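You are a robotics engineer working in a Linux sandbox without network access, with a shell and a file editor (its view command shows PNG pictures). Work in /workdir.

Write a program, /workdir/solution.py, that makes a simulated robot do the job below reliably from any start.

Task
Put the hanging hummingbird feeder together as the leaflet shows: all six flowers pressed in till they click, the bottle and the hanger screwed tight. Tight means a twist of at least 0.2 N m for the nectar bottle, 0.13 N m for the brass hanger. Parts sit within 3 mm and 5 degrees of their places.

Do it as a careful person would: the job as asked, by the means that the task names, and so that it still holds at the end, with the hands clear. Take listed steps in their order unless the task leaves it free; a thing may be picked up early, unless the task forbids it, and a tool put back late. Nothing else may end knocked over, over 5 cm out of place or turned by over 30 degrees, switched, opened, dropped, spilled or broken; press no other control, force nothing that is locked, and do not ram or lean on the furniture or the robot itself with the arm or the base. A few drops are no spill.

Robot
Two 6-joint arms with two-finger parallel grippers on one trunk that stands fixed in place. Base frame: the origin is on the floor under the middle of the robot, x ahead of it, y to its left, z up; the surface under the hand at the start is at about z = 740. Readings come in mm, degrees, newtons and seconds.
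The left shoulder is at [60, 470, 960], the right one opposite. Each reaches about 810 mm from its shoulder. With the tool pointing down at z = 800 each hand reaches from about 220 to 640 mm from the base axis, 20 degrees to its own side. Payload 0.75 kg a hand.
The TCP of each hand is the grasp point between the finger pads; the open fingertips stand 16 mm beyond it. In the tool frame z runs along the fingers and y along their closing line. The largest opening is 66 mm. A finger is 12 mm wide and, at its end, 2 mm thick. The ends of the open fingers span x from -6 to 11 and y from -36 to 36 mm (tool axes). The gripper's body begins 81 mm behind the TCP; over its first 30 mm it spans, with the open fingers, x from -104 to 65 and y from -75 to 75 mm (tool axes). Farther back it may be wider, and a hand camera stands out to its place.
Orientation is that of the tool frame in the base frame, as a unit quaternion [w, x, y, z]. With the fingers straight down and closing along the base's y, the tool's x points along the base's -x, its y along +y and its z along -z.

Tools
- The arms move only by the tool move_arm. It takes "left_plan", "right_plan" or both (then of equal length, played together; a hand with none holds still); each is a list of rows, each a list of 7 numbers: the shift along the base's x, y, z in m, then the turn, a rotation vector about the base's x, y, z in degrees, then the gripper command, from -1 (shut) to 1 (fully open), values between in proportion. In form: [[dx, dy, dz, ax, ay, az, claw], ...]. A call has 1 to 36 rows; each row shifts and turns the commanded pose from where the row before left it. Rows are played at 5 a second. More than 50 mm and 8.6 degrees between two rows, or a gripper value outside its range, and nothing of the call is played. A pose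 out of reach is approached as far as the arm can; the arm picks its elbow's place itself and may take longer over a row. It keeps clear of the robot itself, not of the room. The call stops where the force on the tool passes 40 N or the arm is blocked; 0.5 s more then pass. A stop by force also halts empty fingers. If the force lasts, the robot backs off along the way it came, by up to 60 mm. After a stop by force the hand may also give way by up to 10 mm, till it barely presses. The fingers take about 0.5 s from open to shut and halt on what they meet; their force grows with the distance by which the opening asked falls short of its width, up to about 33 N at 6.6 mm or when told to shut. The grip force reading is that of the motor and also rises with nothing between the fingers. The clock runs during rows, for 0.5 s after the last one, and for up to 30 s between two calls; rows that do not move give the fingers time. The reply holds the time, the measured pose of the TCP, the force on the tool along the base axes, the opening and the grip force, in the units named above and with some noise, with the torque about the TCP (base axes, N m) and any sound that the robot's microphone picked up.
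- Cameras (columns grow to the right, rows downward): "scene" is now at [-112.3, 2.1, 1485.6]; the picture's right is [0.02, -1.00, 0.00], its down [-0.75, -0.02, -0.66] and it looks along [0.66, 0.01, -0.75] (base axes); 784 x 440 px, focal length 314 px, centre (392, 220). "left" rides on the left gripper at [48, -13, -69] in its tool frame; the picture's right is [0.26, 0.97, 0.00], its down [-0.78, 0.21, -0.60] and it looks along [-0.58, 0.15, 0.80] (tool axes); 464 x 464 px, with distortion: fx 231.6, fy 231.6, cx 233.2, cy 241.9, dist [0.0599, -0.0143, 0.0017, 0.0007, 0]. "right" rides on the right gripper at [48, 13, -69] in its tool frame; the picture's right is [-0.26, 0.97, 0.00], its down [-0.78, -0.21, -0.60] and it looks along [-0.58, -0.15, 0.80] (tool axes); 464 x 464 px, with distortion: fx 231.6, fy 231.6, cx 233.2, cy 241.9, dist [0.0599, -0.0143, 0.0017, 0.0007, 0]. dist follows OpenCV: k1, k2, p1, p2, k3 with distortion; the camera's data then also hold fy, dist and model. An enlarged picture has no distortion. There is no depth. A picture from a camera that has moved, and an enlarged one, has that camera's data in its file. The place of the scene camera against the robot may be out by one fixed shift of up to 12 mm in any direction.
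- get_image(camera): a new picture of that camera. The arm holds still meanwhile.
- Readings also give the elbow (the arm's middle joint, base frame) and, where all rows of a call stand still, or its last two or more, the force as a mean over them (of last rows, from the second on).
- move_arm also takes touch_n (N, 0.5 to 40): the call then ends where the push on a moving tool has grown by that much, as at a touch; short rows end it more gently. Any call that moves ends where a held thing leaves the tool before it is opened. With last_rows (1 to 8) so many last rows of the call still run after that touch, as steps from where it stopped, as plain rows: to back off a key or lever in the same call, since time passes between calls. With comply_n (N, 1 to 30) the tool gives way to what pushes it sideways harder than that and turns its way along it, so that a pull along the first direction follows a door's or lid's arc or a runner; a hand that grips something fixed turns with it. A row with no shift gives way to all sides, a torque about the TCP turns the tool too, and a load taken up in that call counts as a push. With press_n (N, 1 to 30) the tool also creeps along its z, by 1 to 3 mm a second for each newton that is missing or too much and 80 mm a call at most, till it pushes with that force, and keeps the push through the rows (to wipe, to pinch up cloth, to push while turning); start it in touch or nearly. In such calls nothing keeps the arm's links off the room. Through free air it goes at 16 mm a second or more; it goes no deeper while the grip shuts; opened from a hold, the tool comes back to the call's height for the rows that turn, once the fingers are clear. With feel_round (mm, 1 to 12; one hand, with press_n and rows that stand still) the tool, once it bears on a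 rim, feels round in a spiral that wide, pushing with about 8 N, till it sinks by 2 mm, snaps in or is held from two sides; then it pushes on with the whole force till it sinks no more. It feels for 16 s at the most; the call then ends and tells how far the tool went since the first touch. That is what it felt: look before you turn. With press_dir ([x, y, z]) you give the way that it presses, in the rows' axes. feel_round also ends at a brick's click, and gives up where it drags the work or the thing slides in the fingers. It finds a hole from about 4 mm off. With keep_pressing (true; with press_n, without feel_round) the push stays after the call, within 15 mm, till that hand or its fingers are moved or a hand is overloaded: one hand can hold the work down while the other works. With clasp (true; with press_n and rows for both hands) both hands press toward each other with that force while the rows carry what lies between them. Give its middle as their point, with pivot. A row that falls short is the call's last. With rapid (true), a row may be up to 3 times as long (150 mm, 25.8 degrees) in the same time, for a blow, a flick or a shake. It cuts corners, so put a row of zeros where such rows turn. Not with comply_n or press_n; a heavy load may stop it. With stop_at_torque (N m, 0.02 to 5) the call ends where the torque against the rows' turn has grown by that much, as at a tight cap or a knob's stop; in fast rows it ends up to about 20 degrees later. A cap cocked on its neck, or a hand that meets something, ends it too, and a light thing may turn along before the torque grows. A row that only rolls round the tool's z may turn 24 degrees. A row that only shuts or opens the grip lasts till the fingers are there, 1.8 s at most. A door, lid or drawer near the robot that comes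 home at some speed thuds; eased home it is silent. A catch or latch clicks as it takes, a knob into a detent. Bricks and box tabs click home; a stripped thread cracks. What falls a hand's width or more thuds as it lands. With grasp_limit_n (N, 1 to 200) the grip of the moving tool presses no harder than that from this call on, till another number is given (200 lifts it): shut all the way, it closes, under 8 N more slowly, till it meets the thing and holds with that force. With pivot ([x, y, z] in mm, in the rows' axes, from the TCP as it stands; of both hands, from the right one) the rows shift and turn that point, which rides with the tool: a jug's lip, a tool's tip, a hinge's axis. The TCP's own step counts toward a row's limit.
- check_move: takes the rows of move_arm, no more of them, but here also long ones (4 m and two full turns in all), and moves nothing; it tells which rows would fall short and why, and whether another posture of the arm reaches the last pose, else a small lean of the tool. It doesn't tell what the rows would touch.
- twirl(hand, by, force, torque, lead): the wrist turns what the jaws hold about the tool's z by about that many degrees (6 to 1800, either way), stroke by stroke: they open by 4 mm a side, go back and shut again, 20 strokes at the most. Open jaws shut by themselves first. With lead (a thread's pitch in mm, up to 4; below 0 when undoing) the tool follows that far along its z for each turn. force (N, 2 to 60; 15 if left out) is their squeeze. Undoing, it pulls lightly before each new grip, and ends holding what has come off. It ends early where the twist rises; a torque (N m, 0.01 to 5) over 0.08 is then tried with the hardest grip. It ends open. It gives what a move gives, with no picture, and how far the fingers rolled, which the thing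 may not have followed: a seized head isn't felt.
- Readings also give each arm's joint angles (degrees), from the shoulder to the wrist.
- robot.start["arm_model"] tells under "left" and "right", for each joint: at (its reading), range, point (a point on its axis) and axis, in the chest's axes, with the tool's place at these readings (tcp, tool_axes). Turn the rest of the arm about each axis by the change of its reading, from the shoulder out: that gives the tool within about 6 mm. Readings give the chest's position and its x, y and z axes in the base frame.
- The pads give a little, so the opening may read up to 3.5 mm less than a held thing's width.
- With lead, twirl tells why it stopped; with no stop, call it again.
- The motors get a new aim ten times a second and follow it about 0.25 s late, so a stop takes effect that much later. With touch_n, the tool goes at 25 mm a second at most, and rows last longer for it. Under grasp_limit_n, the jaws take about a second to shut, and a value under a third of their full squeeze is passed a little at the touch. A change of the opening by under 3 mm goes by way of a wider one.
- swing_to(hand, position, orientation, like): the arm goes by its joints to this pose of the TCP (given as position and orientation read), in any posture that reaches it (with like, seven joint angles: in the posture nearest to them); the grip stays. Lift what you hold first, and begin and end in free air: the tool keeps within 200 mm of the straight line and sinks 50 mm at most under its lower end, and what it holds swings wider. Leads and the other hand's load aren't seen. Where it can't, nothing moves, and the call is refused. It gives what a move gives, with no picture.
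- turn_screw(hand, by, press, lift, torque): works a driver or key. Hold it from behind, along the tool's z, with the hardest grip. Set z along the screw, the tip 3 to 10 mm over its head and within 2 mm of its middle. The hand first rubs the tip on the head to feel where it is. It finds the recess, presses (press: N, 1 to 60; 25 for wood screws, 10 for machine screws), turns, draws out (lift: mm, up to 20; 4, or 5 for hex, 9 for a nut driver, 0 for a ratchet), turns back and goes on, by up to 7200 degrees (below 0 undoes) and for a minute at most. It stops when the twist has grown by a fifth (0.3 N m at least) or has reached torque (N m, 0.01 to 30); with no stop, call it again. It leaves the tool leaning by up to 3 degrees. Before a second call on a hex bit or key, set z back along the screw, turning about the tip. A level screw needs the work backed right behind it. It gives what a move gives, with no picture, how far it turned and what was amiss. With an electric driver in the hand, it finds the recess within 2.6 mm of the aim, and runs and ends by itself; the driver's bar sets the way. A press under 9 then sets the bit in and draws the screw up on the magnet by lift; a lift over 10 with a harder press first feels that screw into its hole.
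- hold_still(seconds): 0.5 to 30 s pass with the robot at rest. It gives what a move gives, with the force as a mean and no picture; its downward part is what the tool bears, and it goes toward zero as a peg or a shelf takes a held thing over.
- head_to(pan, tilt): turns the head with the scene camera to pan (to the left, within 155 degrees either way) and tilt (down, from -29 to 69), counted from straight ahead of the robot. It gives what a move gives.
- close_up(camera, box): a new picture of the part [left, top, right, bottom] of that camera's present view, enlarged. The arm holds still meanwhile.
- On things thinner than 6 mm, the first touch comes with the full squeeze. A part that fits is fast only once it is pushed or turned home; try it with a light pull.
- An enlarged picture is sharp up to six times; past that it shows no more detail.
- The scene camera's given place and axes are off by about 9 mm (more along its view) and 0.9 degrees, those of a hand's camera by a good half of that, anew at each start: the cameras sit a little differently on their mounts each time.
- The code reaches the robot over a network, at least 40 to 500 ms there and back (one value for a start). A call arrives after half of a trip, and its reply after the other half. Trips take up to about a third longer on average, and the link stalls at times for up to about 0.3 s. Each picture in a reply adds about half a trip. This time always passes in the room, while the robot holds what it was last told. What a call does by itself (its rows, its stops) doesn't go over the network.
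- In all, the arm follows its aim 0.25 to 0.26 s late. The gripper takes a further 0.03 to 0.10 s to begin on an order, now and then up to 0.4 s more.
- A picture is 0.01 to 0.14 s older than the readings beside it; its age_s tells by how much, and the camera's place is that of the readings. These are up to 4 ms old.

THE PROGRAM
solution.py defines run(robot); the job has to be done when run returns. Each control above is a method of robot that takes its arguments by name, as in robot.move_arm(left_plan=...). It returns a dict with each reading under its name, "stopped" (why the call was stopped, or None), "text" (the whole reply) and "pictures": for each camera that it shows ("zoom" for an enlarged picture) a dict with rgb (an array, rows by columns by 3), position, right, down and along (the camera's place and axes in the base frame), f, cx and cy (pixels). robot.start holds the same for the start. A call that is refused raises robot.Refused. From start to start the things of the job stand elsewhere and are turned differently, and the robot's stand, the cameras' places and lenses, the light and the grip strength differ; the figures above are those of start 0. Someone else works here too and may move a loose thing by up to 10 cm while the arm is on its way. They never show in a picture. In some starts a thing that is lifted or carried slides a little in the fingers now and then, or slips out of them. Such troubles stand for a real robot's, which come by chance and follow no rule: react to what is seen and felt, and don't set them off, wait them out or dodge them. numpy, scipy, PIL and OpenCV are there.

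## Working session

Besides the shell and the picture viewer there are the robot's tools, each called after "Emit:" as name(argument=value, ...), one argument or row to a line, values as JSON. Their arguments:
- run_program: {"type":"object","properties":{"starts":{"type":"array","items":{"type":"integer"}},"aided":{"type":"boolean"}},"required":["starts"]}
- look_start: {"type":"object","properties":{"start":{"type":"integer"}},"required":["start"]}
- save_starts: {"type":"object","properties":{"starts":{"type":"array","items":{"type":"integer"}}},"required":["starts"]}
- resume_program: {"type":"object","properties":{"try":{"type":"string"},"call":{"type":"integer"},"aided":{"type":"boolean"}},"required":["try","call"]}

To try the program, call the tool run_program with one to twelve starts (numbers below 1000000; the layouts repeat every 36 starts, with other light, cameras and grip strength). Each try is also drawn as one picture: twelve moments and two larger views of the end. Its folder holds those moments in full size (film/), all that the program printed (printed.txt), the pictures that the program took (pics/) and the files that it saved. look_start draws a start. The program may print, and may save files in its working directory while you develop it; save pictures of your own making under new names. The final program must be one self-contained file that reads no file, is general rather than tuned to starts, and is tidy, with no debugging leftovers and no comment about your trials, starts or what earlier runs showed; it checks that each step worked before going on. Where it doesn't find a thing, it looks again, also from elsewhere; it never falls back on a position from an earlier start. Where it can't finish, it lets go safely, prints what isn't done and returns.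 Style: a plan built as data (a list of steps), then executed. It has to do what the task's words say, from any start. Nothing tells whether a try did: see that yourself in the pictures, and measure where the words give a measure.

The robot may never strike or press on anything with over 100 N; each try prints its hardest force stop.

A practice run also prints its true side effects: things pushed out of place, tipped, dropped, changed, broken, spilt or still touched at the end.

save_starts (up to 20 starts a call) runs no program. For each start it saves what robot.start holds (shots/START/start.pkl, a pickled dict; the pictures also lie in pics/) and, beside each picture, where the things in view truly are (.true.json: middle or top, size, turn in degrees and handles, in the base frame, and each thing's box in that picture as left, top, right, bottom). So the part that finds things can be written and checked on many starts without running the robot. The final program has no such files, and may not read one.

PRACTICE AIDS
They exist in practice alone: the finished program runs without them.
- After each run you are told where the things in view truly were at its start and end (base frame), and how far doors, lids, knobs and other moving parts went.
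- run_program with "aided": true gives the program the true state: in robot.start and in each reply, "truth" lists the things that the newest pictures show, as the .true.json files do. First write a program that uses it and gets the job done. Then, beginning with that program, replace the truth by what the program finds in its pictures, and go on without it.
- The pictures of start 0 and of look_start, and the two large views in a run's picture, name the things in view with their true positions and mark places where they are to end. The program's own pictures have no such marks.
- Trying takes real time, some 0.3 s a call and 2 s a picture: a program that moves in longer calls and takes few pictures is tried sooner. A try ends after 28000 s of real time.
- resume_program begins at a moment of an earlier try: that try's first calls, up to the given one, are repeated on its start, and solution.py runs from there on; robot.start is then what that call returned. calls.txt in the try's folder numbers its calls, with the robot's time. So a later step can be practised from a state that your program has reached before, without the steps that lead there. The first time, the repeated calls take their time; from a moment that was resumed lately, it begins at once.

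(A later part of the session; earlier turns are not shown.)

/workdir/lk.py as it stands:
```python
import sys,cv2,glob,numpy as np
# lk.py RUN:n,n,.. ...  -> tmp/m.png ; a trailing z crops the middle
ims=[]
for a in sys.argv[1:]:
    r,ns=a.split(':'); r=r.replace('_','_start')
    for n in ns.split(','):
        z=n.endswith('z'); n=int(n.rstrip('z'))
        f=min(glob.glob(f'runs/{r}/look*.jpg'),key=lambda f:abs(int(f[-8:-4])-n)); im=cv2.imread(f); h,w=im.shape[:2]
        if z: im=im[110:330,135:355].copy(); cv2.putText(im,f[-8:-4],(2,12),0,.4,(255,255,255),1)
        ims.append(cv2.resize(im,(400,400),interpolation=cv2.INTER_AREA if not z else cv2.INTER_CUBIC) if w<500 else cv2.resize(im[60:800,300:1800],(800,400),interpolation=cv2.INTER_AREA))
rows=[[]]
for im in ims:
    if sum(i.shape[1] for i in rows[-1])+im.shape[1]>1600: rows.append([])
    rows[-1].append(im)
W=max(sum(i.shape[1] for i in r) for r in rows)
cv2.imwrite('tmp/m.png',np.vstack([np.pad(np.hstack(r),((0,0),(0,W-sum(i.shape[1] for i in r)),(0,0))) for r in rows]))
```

```bash
cd /workdir; cat src/c_parts.py src/f_arm.py; cat t30.py t44.py t47.py tv.sh
```

```text
class Kind(NamedTuple):
    """What is known of a sort of part before it is seen."""
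    shape: Shape
    colour: int          # by which it is looked for
    period: float        # turn after which it looks the same; 0 for any
    rests: dict          # the odds of each tilt of its axis at which it can lie, the likeliest first
    grip: tuple          # where the fingers pinch it: (radius, height)
    width: float         # across that place
    bite: float          # how far the fingertips reach past that place
    sag: float = 0.0     # how much lower it is pinched from the side
    rights: float = 0.0  # the lean from which it falls back on its foot
    stubs: tuple = ()    # (height, width) of the thin ends by which it can be taken if need be
    count: int = 1
    screwed: bool = False
    heavy: bool = False


PORTS = around(6, 43.7, 5.0)
EYELET = [(10.9 + 2.2 * np.cos(a), 2.2 * np.sin(a)) for a in np.linspace(0, 2 * np.pi, 9)]
PETAL = [(0, 10.4), (6.4, 10.4), (6.5, 16.7), (5.5, 18), (0, 18)]
SPOKES = [spoke @ pose(axes=turn((-90, 0, 0))) for spoke in around(6, 0.0, 4.3)]
KINDS = {
    "ring": Kind(
        Shape((RED, tube(83, 91.9, 0, 8.9)), (RED, tube(63, 66.9, 0, 8.9)),
              *[(RED, rod(2.9, 67, 83), spoke) for spoke in SPOKES]),
        RED, 60, {0: 1}, (87.5, 4.5), 9, 3.5),
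    "cover": Kind(
        Shape((RED, [(17.4, 0), (63, 0), (63, 5), (22.8, 5), (22.8, 18.4), (17.4, 18.4), (17.4, 0)]),
              *[(DARK, [(0, 0.05), (4.2, 0.05)], port) for port in PORTS]),
        RED, 60, {0: 1}, (0, 11.5), 45.6, 5, sag=-4),
    "basin": Kind(
        Shape((WHITE, [(0, 0), (67, 0), (67, 11.8), (62.3, 11.8), (60.1, 31.8), (56.5, 31.8),
                       (56.5, 10), (0, 10)]),
              (RED, tube(12.5, 16.4, 10, 48))),
        RED, 0, {0: 1}, (0, 39), 32.8, 8, heavy=True),
    "bottle": Kind(
        Shape((WHITE, rod(11.9, 0, 12.7)), (RED, rod(21.2, 12.7, 15.8)),
              (WHITE, [(0, 15.8), (20.2, 15.8), (25.8, 25), (29, 34), (29, 111.8), (0, 111.8)]),
              (RED, rod(3.7, 125.9, 152)), (YELLOW, rod(3.7, 152, 162)),
              (RED, [(0, 111.8), (29, 111.8), (29, 122.9), (26.5, 125.9), (0, 125.9)])),
        RED, 0, {0: 1, 90: 1}, (0, 110), 58, 10, sag=22, stubs=((148, 7.4), (6.5, 23.8)), screwed=True),
    "moat": Kind(
        Shape((GREEN, [(4.5, 0), (26, 0), (26, 22.2), (24, 22.2), (24, 7), (8, 7), (8, 26),
                       (4.5, 26), (4.5, 0)])),
        GREEN, 0, {0: 1, 90: 0.65}, (0, 13), 52, 7, rights=24),
    "flower": Kind(
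        Shape((YELLOW, [(0, 0), (2.7, 0), (3.6, 1.5), (3.6, 10.4), (0, 10.4)]),
              *[(YELLOW, PETAL, petal) for petal in around(5, 5.2)], (DARK, [(0, 13.6), (2, 13.6)])),
        YELLOW, 72, {0: 1, 47: 0.9, 180: 0.75, 90: 0.65}, (0, 14.5), 22.4, 2.8, count=6),
    "hanger": Kind(
        Shape((YELLOW, [(0, 0), (13, 0), (13, 14.7), (12, 16.7), (0, 16.7)]),
              (YELLOW, EYELET, pose((0, 0, 28.4), turn((90, 0, 0))))),
        YELLOW, 180, {0: 1, 111: 0.9, 100: 0.8}, (0, 9), 26, 5, rights=24, screwed=True),
}

TABLE = 740.0
WORKSPACE = np.array([[205.0, -430.0], [790.0, 790.0]])
SIDES = (-700.0, 810.0)
FINGER_EDGE = np.array([[-16.5, 3.9, -24], [-2.2, 0, 16], [7.6, 0, 16], [7.6, 2.3, 16], [13.8, 14.9, -14]])
FINGERTIP = np.array([2.0, 0.0, 16.0])
WIDE_OPEN = 66.0


# ---------------------------------------------------------------------- arms

class Arm:
    """One arm: its readings, its true pose by the belief, and moves that allow for its friction."""

    FLEX = variance(0.9, 0.25)
    PLAY = np.array([0.13, 1.1, 0.4, 0.2, 0.25, 0.2])
    LEAST_MOVE = np.array([0.0, 0.5, 0.9, 0.7, 0.0, 0.7])

    def __init__(self, robot, hand, belief):
        self.robot, self.hand, self.belief = robot, hand, belief
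        self.kinematics = Kinematics(robot.start["arm_model"][hand], np.array(robot.start["chest position"]))
        belief.fade((hand, "joints"), 0.0, variance((1.5, 2.0, 2.0), (2.0, 2.0, 3.0)))
        belief.fade((hand, "flex"), 0.0, self.FLEX)
        belief.fade((hand, "mount"), 0.0, variance((3.5, 3.5, 6.0), 0.4))
        self.lead, self.claw, self.q, self.clicks = np.zeros(6), WIDE_OPEN, None, 0
        self.read(robot.start)
        self.mount = inv(self.kinematics.tool(self.q)) @ View(robot.start["pictures"][hand], hand).reported

    def read(self, reply):
        w, *xyz = reply[self.hand + "_orientation"]
        q = self.kinematics.joints(pose(reply[self.hand + "_position"], Rotation.from_quat([*xyz, w]).as_matrix()))
        if self.q is not None:
            keep = np.exp(-norm(q - self.q) / 60)
            self.belief.fade((self.hand, "flex"), keep, (1 - keep ** 2) * self.FLEX)
        self.q, self.reply, sounds = q, reply, str(reply.get("heard"))
        self.clicks += sounds.count("snap") + sounds.count("click") - sounds.count("pop")
        self.opening, self.force = reply[self.hand + "_opening"], np.array(reply[self.hand + "_force"])

    def tool(self, q=None):
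        """Where the tool truly is at these readings."""
        q = self.q if q is None else q
        return nudged(self.kinematics.tool(q + self.belief[self.hand, "joints"]), self.belief[self.hand, "flex"])

    def frame(self):
        return self.tool()

    def blocks(self):
        return [(self.hand, "joints"), (self.hand, "flex")]

    def joints(self, tool):
        """The readings at which the tool truly has this pose."""
        flex = nudged(np.eye(4), self.belief[self.hand, "flex"])
        return self.kinematics.joints(tool @ inv(flex)) - self.belief[self.hand, "joints"]

    def slack(self, tool):
        offsets = self.belief[self.hand, "joints"]
        q = self.kinematics.joints(tool)
        return min(self.kinematics.slack(q), self.kinematics.slack(q - offsets))

    def camera(self):
        """The hand camera in the tool frame."""
        return nudged(self.mount, self.belief[self.hand, "mount"])

    def line(self, start, end, step=20.0, **limits):
        """Joint readings along a straight line of the tool."""
        gap = difference(start, end)
        count = int(max(norm(gap[:3]) / step, norm(gap[3:]) / 5)) + 1
        path = [self.joints(blend(start, end, (k + 1) / count)) for k in range(count)]
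        return [self.kinematics.limited(q, **limits) for q in path]

    def arc(self, start, end, step=35.0):
        """Joint readings along an eased straight line of the joints."""
        gap = difference(self.tool(start), self.tool(end))
        count = int(1.5 * max(norm(gap[:3]) / step, abs(end - start).max() / 9, norm(gap[3:]) / 7.5)) + 1
        return [start + (end - start) * (0.5 - 0.5 * np.cos(np.pi * (k + 1) / count)) for k in range(count)]

    def send(self, rows, **options):
        plan = [[*(row[:3] / 1000), *row[3:], 2 * self.claw / WIDE_OPEN - 1] for row in rows]
        self.read(self.robot.move_arm(**{self.hand + "_plan": np.array(plan).tolist()}, **options))
        return self.reply["stopped"]

    def play(self, aims, settle=0, **options):
        """Move the command as the tool moves along these joint angles. Tells of a stop."""
        rows = []
        for a, b in itertools.pairwise(self.kinematics.tool(aim) for aim in aims):
            row = np.r_[b[:3, 3] - a[:3, 3], turn_vector(b[:3, :3] @ a[:3, :3].T)]
            count = int(max(norm(row[:3]) / 49, norm(row[3:]) / 8.5)) + 1
            rows += [row / count] * count
        rows += [np.zeros(6)] * settle
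        for first in range(0, len(rows), 36):
            if self.send(rows[first:first + 36], **options):
                return self.reply["stopped"]
        return None

    def follow(self, path, settle=0, **options):
        """Go through these joint readings; the command leads each joint by its play. Tells of a stop."""
        aims, last, lead = [self.q + self.lead], self.q, self.lead
        for q in path:
            moving = abs(q - last) > 0.02
            lead = np.where(moving, np.sign(q - last) * self.PLAY, lead)
            last = np.where(moving, q, last)
            aims.append(q + lead)
        stopped = self.play(aims, settle, **options)
        self.lead = np.zeros(6) if stopped else lead
        return stopped

    def overbent(self):
        """Whether the elbow has swung past straight, from where the arm cannot draw in."""
        return self.reply[self.hand + "_joint angles"][3] < self.kinematics.kink + 1

    def rebend(self):
        """Bring an overbent elbow back: with the wrist at its stop, the arm has to use it to pitch the tool."""
        for shoulder, elbow in [(-8, 0), (-16, 32)] * 3:
            if self.overbent():
                q = self.q.copy()
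                q[[1, 2, 4]] = np.take(self.reply[self.hand + "_joint angles"], (1, 3, 5))
                self.play(np.linspace(q, q + (0, shoulder, elbow, 0, Kinematics.LIMITS[4, 1] - q[4], 0), 9), settle=2)

    def step_to(self, goal, point):
        """Readings that bring a point of the tool to its goal without tiny moves of joints that stick."""
        def miss(q):
            tool = self.tool(q)
            return np.r_[(apply(tool, point) - apply(goal, point)) * (1, 1, 0.5),
                         0.2 * turn_vector(tool[:3, :3] @ goal[:3, :3].T)]

        q, free = self.kinematics.limited(self.joints(goal)), np.ones(6, bool)
        slopes = np.stack([miss(q + 0.01 * e) - miss(q) for e in np.eye(6)], 1) / 0.01
        for joint in (5, 3, 2, 1):
            if abs(q - self.q)[joint] < self.LEAST_MOVE[joint]:
                q[joint], free[joint] = self.q[joint], False
                q[free] -= np.linalg.lstsq(slopes[:, free], miss(q), rcond=None)[0]
        return q

    def reach(self, goal, point=FINGERTIP, tolerance=0.8, step=15.0, tries=4):
        """Go straight to a true pose and correct what the readings show to be missing, unless the tool is borne up."""
        for _ in range(tries):
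            q = self.step_to(goal, point)
            if self.follow(self.line(self.tool(), self.tool(q), step), settle=2):
                break
            miss = apply(goal, point) - apply(self.tool(), point)
            if (norm(miss[:2]) < tolerance and abs(miss[2]) < 4.5) or (miss[2] < -2 and self.force[2] > 12):
                break
        return self.reply["stopped"]

    def pushing(self, force):
        """The options that make a call push straight down."""
        lower = self.kinematics.tool(self.joints(shifted(self.tool(), -10 * UP)))
        return {"press_n": force, "press_dir": unit(lower[:3, 3] - self.kinematics.tool(self.q)[:3, 3]).tolist()}

    def press(self, force, rows, **options):
        """Creep straight down till the tool pushes with this force."""
        self.lead = np.zeros(6)
        return self.send(np.zeros((rows, 6)), **self.pushing(force), **options)

    def twist(self, centre, angle, step, force):
        """Turn clockwise about an upright axis while pushing down."""
        start, count = shifted(self.tool(), -centre), int(np.ceil(angle / step))
        path = [self.joints(pose(centre, about_z(-angle * (k + 1) / count)) @ start) for k in range(count)]
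        return self.follow(path, **self.pushing(force))

    def torque(self):
        """The twist that the wrist bears against a clockwise turn."""
        return -self.kinematics.tool(self.q)[:3, 2] @ self.reply[self.hand + "_ft_torque"]

    def grip(self, opening, **options):
        self.claw = float(np.clip(opening, 0, WIDE_OPEN))
        self.send(np.zeros((2, 6)), **options)
from dv import *
import lib_all, io
class U(pickle.Unpickler):
    def persistent_load(s,i):
        if i=='robot': return None
        a,b=i.split(':'); return KINDS[b] if a=='kind' else KINDS[b].shape if a=='shape' else getattr(lib_all,b)
    def find_class(s,m,n):
        return getattr(lib_all,n) if hasattr(lib_all,n) and not m.startswith(('numpy','scipy','builtins','collections','copyreg','functools')) else super().find_class(m,n)
def state(p): return U(open(p,'rb')).load()
def states(run): return sorted(glob.glob(f'runs/{run}/state*.pkl'),key=lambda f:int(f.split('state')[-1][:-4]))
if __name__=='__main__':
  for r in sorted(glob.glob('runs/041_start*')):
    S=states(r[5:])
    for f in (S[1],S[-1]):
        A=state(f); A=A[0] if isinstance(A,tuple) else A; B=A.world.belief
        print(f[5:],'L',B['left','mount'],B['left','joints'],'R',B['right','mount'][:3])
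from t30 import *
import time
w,k=state('runs/042_start24/state447.pkl'); W=w.world; P=w.planner
b=[p for p in W.parts if p.name=='bottle'][0]
t=time.time(); m=P.move_toward(b,w.goal(PLAN[k])); print(time.time()-t)
g=m.grasp; print(m.cost,g.cost,g.arm.hand,g.spin,g.slant,g.pinch,g.opening,'slack',g.arm.slack(b.frame()@g.frame)); print(m.stop.round(2), (m.stop@g.frame).round(2))
from fitshape import *
from t31 import pic
for a,b in ((61,64),(95,98)):
    W,v=snap(f'runs/045_start20/snap{b}.gz'); arm=W.arms['left']; P=Planner(W); goal=arm.tool(v.q)
    F=sorted(glob.glob('runs/045_start20/pics/*_left.json'))
    Q=[arm.kinematics.joints(View(pic(x[:-4]+'png'),'left').reported@inv(arm.mount)) for x in F]; q=Q[int(np.argmin([norm(x-v.q) for x in Q]))-1]
    arm.q=q; arm.opening=66; arm.claw=66
    path=P.route(arm,goal); bot=[p for p in W.parts if p.name=='bottle'][0]; ob=[(bot.shape,inv(bot.frame()))]
    print('start q',q.round(),'goal q',v.q.round(),len(path))
    for k,qq in enumerate(path):
        t=arm.tool(qq); pts,berth=gripper_points(66); d=bot.shape.distance(apply(inv(bot.frame())@t,pts))
        if k%2==0 or d.min()<12: print(k,t[:3,3].round(),qq.round(),'bottle gap %.0f'%d.min(),pts[d.argmin()].round())
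#!/bin/bash
# tv.sh RUN a b [all]: trace between calls a and b
awk -v a=$2 -v b=$3 '{ if (match($0,/[#@][0-9]+/)) n=substr($0,RSTART+1,RLENGTH-1)+0; if (n>=a && n<=b) print }' /workdir/runs/${1/_/_start}/trace.txt | { if [ -z "$4" ]; then grep -v 'move_ [lr] rows [0-9]*  tcp.*open [0-9.]* $'; else cat; fi; } | sed -e "s/'press_n'/p/; s/'feel_round'/feel/; s/move_ //; s/stopped: //; s/ cpu [0-9]*//; s/\.0,/,/g; s/\.0\]/]/g; s/^ *//; s/  */ /g" | cut -c1-${W:-170}
```

```bash
cd /workdir; W=200 ./tv.sh 046_84 305 330 all; ls runs/046_start84/*.pkl runs/046_start34/*.pkl runs/046_start35/*.pkl runs/046_start65/*.pkl | xargs -n1 basename | tr '\n' ' '
```

```text
#305 l rows 5 tcp [354.8,380,836.7] F [-1,1,-3] T -0.03 open 0.0 
#306 l rows 2 tcp [355.4,379.7,838.4] F [-0,1,-2] T 0.01 open 66.0 
clicks @306
clicks @306
confirm flower left @306
look#307 l RIN BOT COV FLO FLO FLO FLO FLO
= flower ok 264-307 ? ? ? ? ? ?
CHECKPOINT 307 flower
press_home flower @307
clicks @307
clicks @307
clicks @307
clicks @307
clicks @307
clicks @307
clicks @307
= flower ok 307-307 ? ? ? ? ? ?
CHECKPOINT 307 bottle
screw_on bottle @307
examine bottle @307
pick bottle left spin 83 slant -66 cost 14 @307
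#308 l rows 17 tcp [499.5,302.3,832.3] F [-4,1,0] T -0.01 open 66.0 
look#309 l RIN BOT MOA HAN
#310 l rows 5 tcp [500.3,283.7,802.4] F [-2,1,1] T 0.01 open 66.0 
look#311 l RIN BOT MOA HAN
#312 l rows 2 tcp [500.5,283.3,802.4] F [-2,1,0] T -0.02 open 66.0 
#313 l rows 3 tcp [501,277.7,788.9] F [-1,-0,1] T -0.03 open 66.0 
#314 l rows 4 tcp [498.2,270.9,771.9] F [0,-0,1] T -0.04 open 66.0 
#315 l rows 2 tcp [498.2,270.9,771.9] F [-2,2,2] T 0.01 open 56.4 
#316 l rows 5 tcp [495.5,272.2,808.6] F [-0,0,-3] T 0.03 open 56.4 
look#317 l RIN BOT* HAN
set_down bottle @317
#318 l rows 36 tcp [352.5,125.2,910] F [4,-2,-2] T -0.03 open 56.4 
#319 l rows 4 tcp [350.6,125.6,874] F [1,-1,0] T -0.00 open 56.4 
look#320 l BOT* MOA
#321 l rows 4 tcp [348.7,125.9,848.3] F [1,-0,1] T -0.03 open 56.4 
#322 l rows 5 tcp [348.4,126.4,837.8] F [-2,2,-0] T -0.00 open 56.4 
release bottle @322
#323 l rows 2 tcp [349.2,125.6,838.6] F [-1,1,2] T 0.01 open 66.0 
#324 l rows 6 tcp [349.8,161.1,856.6] F [1,-2,-3] T 0.00 open 66.0 heard: pop
look#325 l BOT MOA
examine bottle @325
pick bottle left spin 300 slant 0 cost 5 @325
#326 l rows 36 tcp [349.6,123.7,935.7] F [1,-0,2] T -0.01 open 66.0 
#327 l rows 1 tcp [349.2,123.9,934.9] F [1,-0,2] T -0.03 open 66.0 
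look#328 l RIN BOT MOA
#329 l rows 5 tcp [346.4,123.8,896.4] F [1,-1,1] T 0.05 open 66.0 
look#330 l RIN BOT MOA
state0.pkl state126.pkl state169.pkl state199.pkl state23.pkl state252.pkl state304.pkl state50.pkl state73.pkl state97.pkl state0.pkl state102.pkl state176.pkl state221.pkl state23.pkl state310.pkl state338.pkl state390.pkl state47.pkl state516.pkl state558.pkl state73.pkl state0.pkl state145.pkl state201.pkl state241.pkl state291.pkl state343.pkl state43.pkl state445.pkl state572.pkl state618.pkl state67.pkl state756.pkl state92.pkl state0.pkl state120.pkl state144.pkl state173.pkl state228.pkl state264.pkl state307.pkl state43.pkl state440.pkl state468.pkl state67.pkl state730.pkl state93.pkl 
```

```bash
cd /workdir; W=220 ./tv.sh 046_35 570 700; cat exp/trace.py | head -120
```

```text
look#570 r HAN*
set_down hanger @570
look#572 r RIN HAN*
release hanger @574
look#577 r RIN COV HAN
examine hanger @577
pick hanger left spin 120 slant 0 cost 7 @577
look#580 l HAN
look#582 l HAN
= TROUBLE @588 in screw_on: the hanger has slipped out of the fingers
recover @588
let_go @588
put_away hanger @588
#589 l rows 36 {p: 2} tcp [307.1,31.6,791.9] F [0,-3,3] T 0.00 open 3.7 
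allow_for_drop hanger @593
survey @593
look#602 s RIN BOT COV MOA han FLO FLO FLO FLO FLO
screw_on hanger @602
examine hanger @602
pick hanger left spin 192 slant 0 cost 5 @602
look#604 l HAN
look#606 l HAN
= TROUBLE @612 in screw_on: the hanger has slipped out of the fingers
recover @612
let_go @612
put_away hanger @612
#613 l rows 36 {p: 2} tcp [316.8,17.2,799.8] F [-0,-1,3] T -0.02 open 3.7 
allow_for_drop hanger @617
survey @617
look#626 s RIN BOT COV MOA han FLO FLO FLO FLO FLO
screw_on hanger @626
examine hanger @626
pick hanger left spin 168 slant 0 cost 5 @626
look#628 l HAN
look#630 l HAN
look#639 l HAN*
lower_in hanger @639
hover hanger @639
#640 l rows 36 tcp [524.3,203.5,1018.4] F [2,-2,-0] T -0.02 open 25.2 left hand out of reach, approached as far as the arm can: row 33 (row 33: the arm is stretched; short by 7.0 mm and 3.0 degrees)
look#642 l RIN BOT MOA HAN* FLO FLO FLO FLO
look#645 l RIN BOT COV MOA HAN* FLO FLO FLO FLO
look#648 l RIN BOT COV MOA HAN* FLO FLO FLO FLO
tipped hanger @648
#649 l rows 20 {p: 3} tcp [535.5,219.9,947.4] F [-1,1,-1] T 0.03 open 24.1 
height 4.9 entry 12.5 true ?
look#650 l RIN BOT COV MOA han* FLO FLO FLO
hover hanger @651
look#653 l RIN BOT COV MOA han* FLO FLO FLO FLO
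look#655 l RIN BOT COV MOA han* FLO FLO FLO
look#660 l RIN BOT COV MOA han* FLO FLO FLO FLO
= TROUBLE @660 in hover: the hanger has shifted in the fingers
recover @660
let_go @660
put_away hanger @660
look#662 l RIN BOT COV MOA han* FLO FLO FLO FLO
#663 l rows 36 {p: 2} tcp [536.3,220.8,947.1] F [-4,2,-1] T 0.03 open 24.1 
allow_for_drop hanger @667
survey @667
look#676 s RIN BOT COV MOA han FLO FLO FLO FLO FLO
screw_on hanger @676
examine hanger @676
pick hanger left spin -164 slant 155 cost 55 @676
look#678 l han
think_again hanger @678
EXAM#678 None was 111 -> 
= TROUBLE @678 in think_again: the hanger is not where it was
recover @678
let_go @678
allow_for_drop hanger @682
survey @682
look#691 s RIN BOT COV MOA han FLO FLO FLO FLO FLO
screw_on hanger @691
examine hanger @691
pick hanger left spin -169 slant 156 cost 61 @691
look#693 l han
think_again hanger @693
EXAM#693 None was 112 -> 
= TROUBLE @693 in think_again: the hanger is not where it was
recover @693
let_go @693
allow_for_drop hanger @697
survey @697
import io, copy, gzip, pickle, time, sys, traceback, os, json
class Rec:
    def __init__(s,robot):
        s.robot=robot; s.start=robot.start; s.Refused=robot.Refused; s.log=[('start',{},dict(robot.start))]; s.truth=[]; s.base=0
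    def __getattr__(s,n):
        if n.startswith('__'): raise AttributeError(n)
        def f(**k):
            r=getattr(s.robot,n)(**k); s.log.append((n,k,{x:y for x,y in r.items() if x!='pictures'}))
            t=r.get('truth')
            if t: s.truth=t['things'] if isinstance(t,dict) else t
            return r
        return f
    def __getstate__(s): return {}
    def __setstate__(s,d): pass
OUT=open('trace.txt','w')
def say(*a): print(*a,file=OUT,flush=True)
def r1(a,n=1): return str(np.round(a,n).tolist()).replace(', ',',')
def truth_miss(R,p):
    T=[t for t in R.truth if p.name in t['name'].split()]
    if not T: return ''
    t=min(T,key=lambda t:norm(p.middle()-t['centre']))
    return f"{r1(p.middle()-t['centre'])} tilt {tilt_of(p.frame()):.1f}/{t['tilt']}"
SHOTS=[]
def overlay_(v,items):
    im=np.clip(v.rgb,0,255).astype(np.uint8)[:,:,::-1].copy()
    for sh,fr in items:
        if apply(fr,sh.middle)[2]<20: continue
        P,n,s=v.outline(sh,fr,[i for i in items if i[1] is not fr])
        for u in v.project(apply(fr,P)): cv2.circle(im,tuple(np.round(u*16).astype(int)),10,(255,0,0),-1,cv2.LINE_AA,4)
    return im
def ncall(R): return R.base+len(R.log)-1
def install(R):
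    obs=World.observe
    def observe(W,view,*a,**k):
        n=ncall(R); before=io.BytesIO(); Pk(before).dump(W)
        r=obs(W,view,*a,**k)
        if view.camera!='scene' and any(x is not None and not x and p.name!='basin' and norm(p.middle()-W.arms[view.camera].tool()[:3,3])<p.shape.extent+45 for p,x in r.items()):
            v=copy.copy(view); v.rgb=np.round(view.rgb/W.gains[view.camera]).astype(np.uint8)
            with gzip.open(f'snap{n}.gz','wb',3) as f: f.write(before.getvalue()); Pk(f).dump(v)
        say(f'  look#{n} {view.camera[0]}',' '.join((p.name[:3].upper() if x else p.name[:3])+('*' if isinstance(p.carrier,Arm) else '') for p,x in r.items() if x is not None))
        near=[p for p,x in r.items() if x is not None and (view.camera=='scene' or norm(p.middle()-W.arms[view.camera].tool()[:3,3])<p.shape.extent+75)]
        if R.truth and near: say('      ',' | '.join(f'{p.name[:3]} {truth_miss(R,p)}' for p in near[:4]))
        im=overlay_(view,W.things(view)); cv2.putText(im,str(n),(4,18),0,.6,(255,255,255),2); cv2.imwrite(f'look{n:04d}.jpg',im,[1,80])
        return r
    World.observe=observe
    rec=World.reconsider
    def reconsider(W,view,p):
        t0=tilt_of(p.frame()); cand=W.candidates; Q=[]
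        def c(*a):
            for x in cand(*a): Q.append(f"{a[2]}:{x[0]*x[2].support**2:.2f}"); yield x
        W.candidates=c; r=rec(W,view,p); del W.candidates
        say(f'  EXAM#{ncall(R)} {r} was {t0:.0f}',*Q,'->',truth_miss(R,p))
        im=overlay_(view,W.things(view)); cv2.putText(im,str(ncall(R)),(4,18),0,.6,(255,255,255),2); cv2.imwrite(f'look{ncall(R):04d}.jpg',im,[1,80])
        return r
    World.reconsider=reconsider
    read=Arm.read
    def rd(a,reply):
        read(a,reply)
        if len(R.log)>1:
            n,k,_=R.log[-1]; o={x:y for x,y in k.items() if not x.endswith('_plan') and x not in('press_dir','hand')}
            ex=extra(R)
            say(f"    #{ncall(R)} {n[:5]} {a.hand[0]} rows {len(k.get(a.hand+'_plan',[]))} {o or ''} tcp {r1(a.tool()[:3,3])} F {r1(a.force,0)} T {a.torque():.2f} open {a.opening} {ex or ''}")
    Arm.read=rd
    for cls in Worker.__subclasses__()+[Worker]:
      for name,f in list(vars(cls).items()):
        if callable(f) and not name.startswith('_') and name not in('named','look','approach','travel','bring','make_way','slide','park','held','grips','check','base','goal','seat','height','clicked','do','work','carry_out','lift','search','turned_along','clear_site','keep_site','fetch'):
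            def wrapf(f,name):
                def g(self,*a,**k):
                    say(f'{name}',*[x.name if isinstance(x,(Part,)) else f'{x.arm.hand} spin {x.spin:.0f} slant {x.slant:.0f} cost {x.cost:.0f}' if isinstance(x,Grasp) else x.hand if isinstance(x,Arm) else x.part if isinstance(x,Step) and len(a)==1 else '' for x in a],f'@{ncall(R)} cpu {time.process_time():.0f}')
                    try: return f(self,*a,**k)
                    except Trouble as e:
                        if not hasattr(e,'said'): say(f'= TROUBLE @{ncall(R)} in {name}:',e.args[0][:150]); e.said=1
                        raise
                return g
            if not isinstance(vars(cls)[name],(staticmethod,classmethod)): setattr(cls,name,wrapf(f,name))
class Pk(pickle.Pickler):
    def persistent_id(s,o):
        if isinstance(o,Rec): return 'robot'
        for n,k in KINDS.items():
            if o is k: return 'kind:'+n
            if o is k.shape: return 'shape:'+n
        if isinstance(o,type) and o.__name__ in globals() and globals()[o.__name__] is o and o.__module__==Arm.__module__: return 'class:'+o.__name__
def checkpoint(R,obj,tag=''):
    with open(f'state{ncall(R)}.pkl','wb') as f: Pk(f).dump(obj)
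    say('CHECKPOINT',ncall(R),tag)
def restore(R,path):
    class U(pickle.Unpickler):
        def persistent_load(s,i):
            if i=='robot': return R
            a,b=i.split(':'); return KINDS[b] if a=='kind' else KINDS[b].shape if a=='shape' else globals()[b]
    R.base=int(path.split('state')[-1][:-4]); return U(open(path,'rb')).load()
def finish(R): pickle.dump(dict(log=R.log),open('log.pkl','wb'))

def tr(R,*names):
    return ' | '.join(f"{t['name'].split()[-1][:3]} {r1(t['centre'],0)} y{t['yaw']:.0f} t{t['tilt']}" for t in R.truth if any(n in t['name'].split() for n in names))
def extra(R): return ' '.join(l for l in R.log[-1][2]['text'].split('\n') if not l.startswith(('left_','right_','left j','right j','chest','head','time','truth','stops so'))).replace('; the commanded pose is now the measured one','').replace('the left tool went since the first touch','went').replace(' (left hand)','')[:300]

def extra(R): return ' '.join(l for l in R.log[-1][2]['text'].split('\n') if not l.startswith(('left_','right_','left j','right j','chest','head','time','truth','stops so'))).replace('; the commanded pose is now the measured one','').replace('tool went since the first touch','went').replace(' (left hand)','').replace(' (right hand)','')[:170]
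```

```bash
cd /workdir; W=220 ./tv.sh 046_35 556 668 all | grep -v '^clicks' | head -130; python3 lk.py 046_35:577,580,582,606,628,630,639,648,650,660
```

```text
#556 l rows 2 tcp [534.7,222.1,945.3] F [0,-0,0] T -0.00 open 61.8 
#557 l rows 5 tcp [531.1,221.7,975] F [-0,0,-3] T 0.05 open 61.8 
confirm moat left @557
look#558 l RIN BOT COV MOA
height -1.3 entry 38.5 true ?
= moat ok 516-558 ?
CHECKPOINT 558 hanger
screw_on hanger @558
examine hanger @558
pick hanger right spin 252 slant 0 cost 4 @558
#559 l rows 21 tcp [269.6,539.6,1105.5] F [3,1,1] T 0.01 open 61.8 
#560 r rows 21 tcp [365.5,-212.1,825.1] F [-3,-2,1] T 0.07 open 65.9 
look#561 r HAN
#562 r rows 5 tcp [368,-205.6,788.4] F [1,1,1] T -0.02 open 65.9 
look#563 r RIN HAN
#564 r rows 2 tcp [367.4,-206.4,787.4] F [-0,-0,1] T 0.00 open 38.1 
#565 r rows 3 tcp [368.9,-206.7,774.4] F [1,0,2] T -0.02 open 38.1 
#566 r rows 3 tcp [367,-206.9,759.9] F [-0,-0,2] T -0.02 open 38.1 
#567 r rows 3 tcp [367.8,-207,760.1] F [-1,-1,1] T -0.00 open 38.1 
#568 r rows 2 tcp [368.4,-206.3,759.6] F [1,2,5] T -0.00 open 24.1 
#569 r rows 5 tcp [369.7,-205.9,798.2] F [-1,-0,-3] T -0.01 open 24.1 
look#570 r HAN*
set_down hanger @570
#571 r rows 15 tcp [301.2,37.4,792.3] F [1,1,0] T -0.00 open 24.1 
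look#572 r RIN HAN*
#573 r rows 4 tcp [300.3,36.4,776.3] F [1,2,0] T -0.00 open 24.1 
#574 r rows 5 tcp [300.1,36.2,768.8] F [1,1,8] T 0.03 open 24.1 
release hanger @574
#575 r rows 2 tcp [299.2,34.7,765.3] F [-2,-5,1] T -0.04 open 36.3 
#576 r rows 5 tcp [298.3,35.5,795.9] F [-1,-2,-3] T 0.02 open 36.3 
look#577 r RIN COV HAN
examine hanger @577
pick hanger left spin 120 slant 0 cost 7 @577
#578 r rows 31 tcp [273.7,-534.3,1108.4] F [2,-0,2] T -0.04 open 36.3 
#579 l rows 27 tcp [299.4,43.7,831.4] F [-2,3,-0] T -0.05 open 65.9 
look#580 l HAN
#581 l rows 5 tcp [302.5,36.8,796.7] F [-1,2,2] T 0.01 open 65.9 
look#582 l HAN
#583 l rows 2 tcp [303.5,35.4,796.4] F [1,-0,1] T 0.00 open 37.7 
#584 l rows 3 tcp [302.8,37.3,782.9] F [0,1,-0] T 0.03 open 37.7 
#585 l rows 3 tcp [302,38.8,767] F [-1,3,1] T 0.04 open 37.7 
#586 l rows 3 tcp [302.5,38.3,766.1] F [-3,4,0] T 0.02 open 37.7 
#587 l rows 2 tcp [302.5,38,766.1] F [-1,2,1] T -0.01 open 25.2 
#588 l rows 5 tcp [303,39.5,803] F [-1,0,-3] T -0.04 open 3.7 
= TROUBLE @588 in screw_on: the hanger has slipped out of the fingers
recover @588
let_go @588
put_away hanger @588
#589 l rows 36 {p: 2} tcp [307.1,31.6,791.9] F [0,-3,3] T 0.00 open 3.7 
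#590 l rows 2 tcp [306.2,31.4,791.8] F [1,-2,0] T 0.01 open 15.5 
#591 l rows 6 tcp [306.1,36.6,828.5] F [0,0,-2] T -0.01 open 15.5 
#592 l rows 2 tcp [306.1,37.1,830] F [0,-1,-1] T -0.06 open 65.9 
#593 r rows 2 tcp [271.1,-533.5,1107.5] F [1,0,-1] T -0.03 open 65.9 
allow_for_drop hanger @593
survey @593
#594 l rows 27 tcp [270.8,535.4,1103] F [2,1,2] T -0.03 open 65.9 
look#602 s RIN BOT COV MOA han FLO FLO FLO FLO FLO
screw_on hanger @602
examine hanger @602
pick hanger left spin 192 slant 0 cost 5 @602
#603 l rows 27 tcp [311.6,30.2,831.3] F [-2,4,1] T 0.02 open 65.9 
look#604 l HAN
#605 l rows 5 tcp [308.8,25.1,797.2] F [1,-1,2] T -0.01 open 65.9 
look#606 l HAN
#607 l rows 2 tcp [308.1,25.9,794.6] F [0,-0,0] T 0.00 open 38.1 
#608 l rows 3 tcp [309.7,24.3,783.3] F [-0,-1,1] T -0.02 open 38.1 
#609 l rows 3 tcp [309.6,26.6,768.8] F [-0,-0,2] T -0.00 open 38.1 
#610 l rows 3 tcp [310.5,25.3,766.9] F [0,-1,2] T -0.00 open 38.1 
#611 l rows 2 tcp [310.6,25.6,766.7] F [0,0,4] T -0.01 open 25.2 
#612 l rows 5 tcp [312,25.4,805.1] F [0,1,-3] T -0.02 open 3.7 
= TROUBLE @612 in screw_on: the hanger has slipped out of the fingers
recover @612
let_go @612
put_away hanger @612
#613 l rows 36 {p: 2} tcp [316.8,17.2,799.8] F [-0,-1,3] T -0.02 open 3.7 
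#614 l rows 2 tcp [316.9,17.6,799.5] F [0,-1,0] T 0.01 open 15.5 
#615 l rows 6 tcp [313.9,22.4,833.4] F [-0,1,-3] T 0.01 open 15.5 
#616 l rows 2 tcp [314.4,21.2,835.9] F [2,-2,-1] T 0.04 open 65.5 
#617 r rows 2 tcp [270.2,-532.4,1109.4] F [-0,-0,0] T 0.02 open 65.9 
allow_for_drop hanger @617
survey @617
#618 l rows 27 tcp [271.3,537,1102.9] F [2,1,1] T 0.02 open 65.5 
look#626 s RIN BOT COV MOA han FLO FLO FLO FLO FLO
screw_on hanger @626
examine hanger @626
pick hanger left spin 168 slant 0 cost 5 @626
#627 l rows 27 tcp [318.3,22.4,832.3] F [-2,5,1] T -0.03 open 65.5 
look#628 l HAN
#629 l rows 5 tcp [315.3,17.5,796.1] F [0,-2,1] T -0.03 open 65.5 
look#630 l HAN
#631 l rows 2 tcp [315.3,17.9,794.4] F [1,-1,0] T 0.00 open 37.7 
#632 l rows 3 tcp [315.9,16.7,783.4] F [1,-1,0] T 0.01 open 37.7 
#633 l rows 3 tcp [316.9,19.2,768.8] F [1,-1,1] T 0.01 open 37.7 
#634 l rows 3 tcp [315.9,19.5,766.9] F [-1,1,2] T -0.01 open 37.7 
#635 l rows 3 tcp [317.2,16,766.2] F [-0,0,1] T -0.02 open 37.7 
#636 l rows 3 tcp [316.4,17.8,765.7] F [-0,-1,0] T 0.00 open 37.7 
#637 l rows 2 tcp [316.2,18.5,765.4] F [-1,1,-0] T -0.00 open 25.2 
#638 l rows 5 tcp [318.8,16.6,803.9] F [-0,0,-2] T 0.01 open 25.2 
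look#639 l HAN*
lower_in hanger @639
hover hanger @639
#640 l rows 36 tcp [524.3,203.5,1018.4] F [2,-2,-0] T -0.02 open 25.2 left hand out of reach, approached as far as the arm can: row 33 (row 33: the arm is stretched; short by 7.0 mm and 3.0 degrees)
#641 l rows 4 tcp [528.9,200.2,973.4] F [9,-5,1] T 0.02 open 25.2 
look#642 l RIN BOT MOA HAN* FLO FLO FLO FLO
#643 l rows 4 tcp [534.5,223.1,968.1] F [5,-2,0] T -0.03 open 25.2 
#644 l rows 3 tcp [534.9,221.8,969.5] F [-6,3,-3] T -0.01 open 25.2 
look#645 l RIN BOT COV MOA HAN* FLO FLO FLO FLO
#646 l rows 3 tcp [535.3,222.2,958.1] F [1,-1,1] T 0.02 open 25.2 
#647 l rows 3 tcp [536.1,221.6,961.6] F [-7,3,-2] T -0.04 open 25.2 
look#648 l RIN BOT COV MOA HAN* FLO FLO FLO FLO
tipped hanger @648
#649 l rows 20 {p: 3} tcp [535.5,219.9,947.4] F [-1,1,-1] T 0.03 open 24.1 
height 4.9 entry 12.5 true ?
look#650 l RIN BOT COV MOA han* FLO FLO FLO
#651 l rows 3 tcp [535.6,220.5,956] F [-6,2,-2] T -0.01 open 24.1 
hover hanger @651
#652 l rows 4 tcp [537.7,221,982.2] F [6,-2,0] T 0.01 open 24.1 
look#653 l RIN BOT COV MOA han* FLO FLO FLO FLO
#654 l rows 4 tcp [535.4,222.3,966.3] F [8,-3,0] T 0.02 open 24.1 
look#655 l RIN BOT COV MOA han* FLO FLO FLO
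#656 l rows 3 tcp [535.2,222.7,959.5] F [8,-4,0] T 0.04 open 24.1 
#657 l rows 3 tcp [536,222.2,963.5] F [-6,3,-3] T 0.01 open 24.1 
#658 l rows 3 tcp [536.8,220.7,962.9] F [-6,3,-3] T -0.03 open 24.1 
#659 l rows 3 tcp [536.7,221.8,962.9] F [-4,1,-1] T 0.01 open 24.1 
look#660 l RIN BOT COV MOA han* FLO FLO FLO FLO
= TROUBLE @660 in hover: the hanger has shifted in the fingers
recover @660
let_go @660
put_away hanger @660
#661 l rows 4 tcp [537.3,222.2,988.1] F [-7,3,-2] T 0.01 open 24.1 
```

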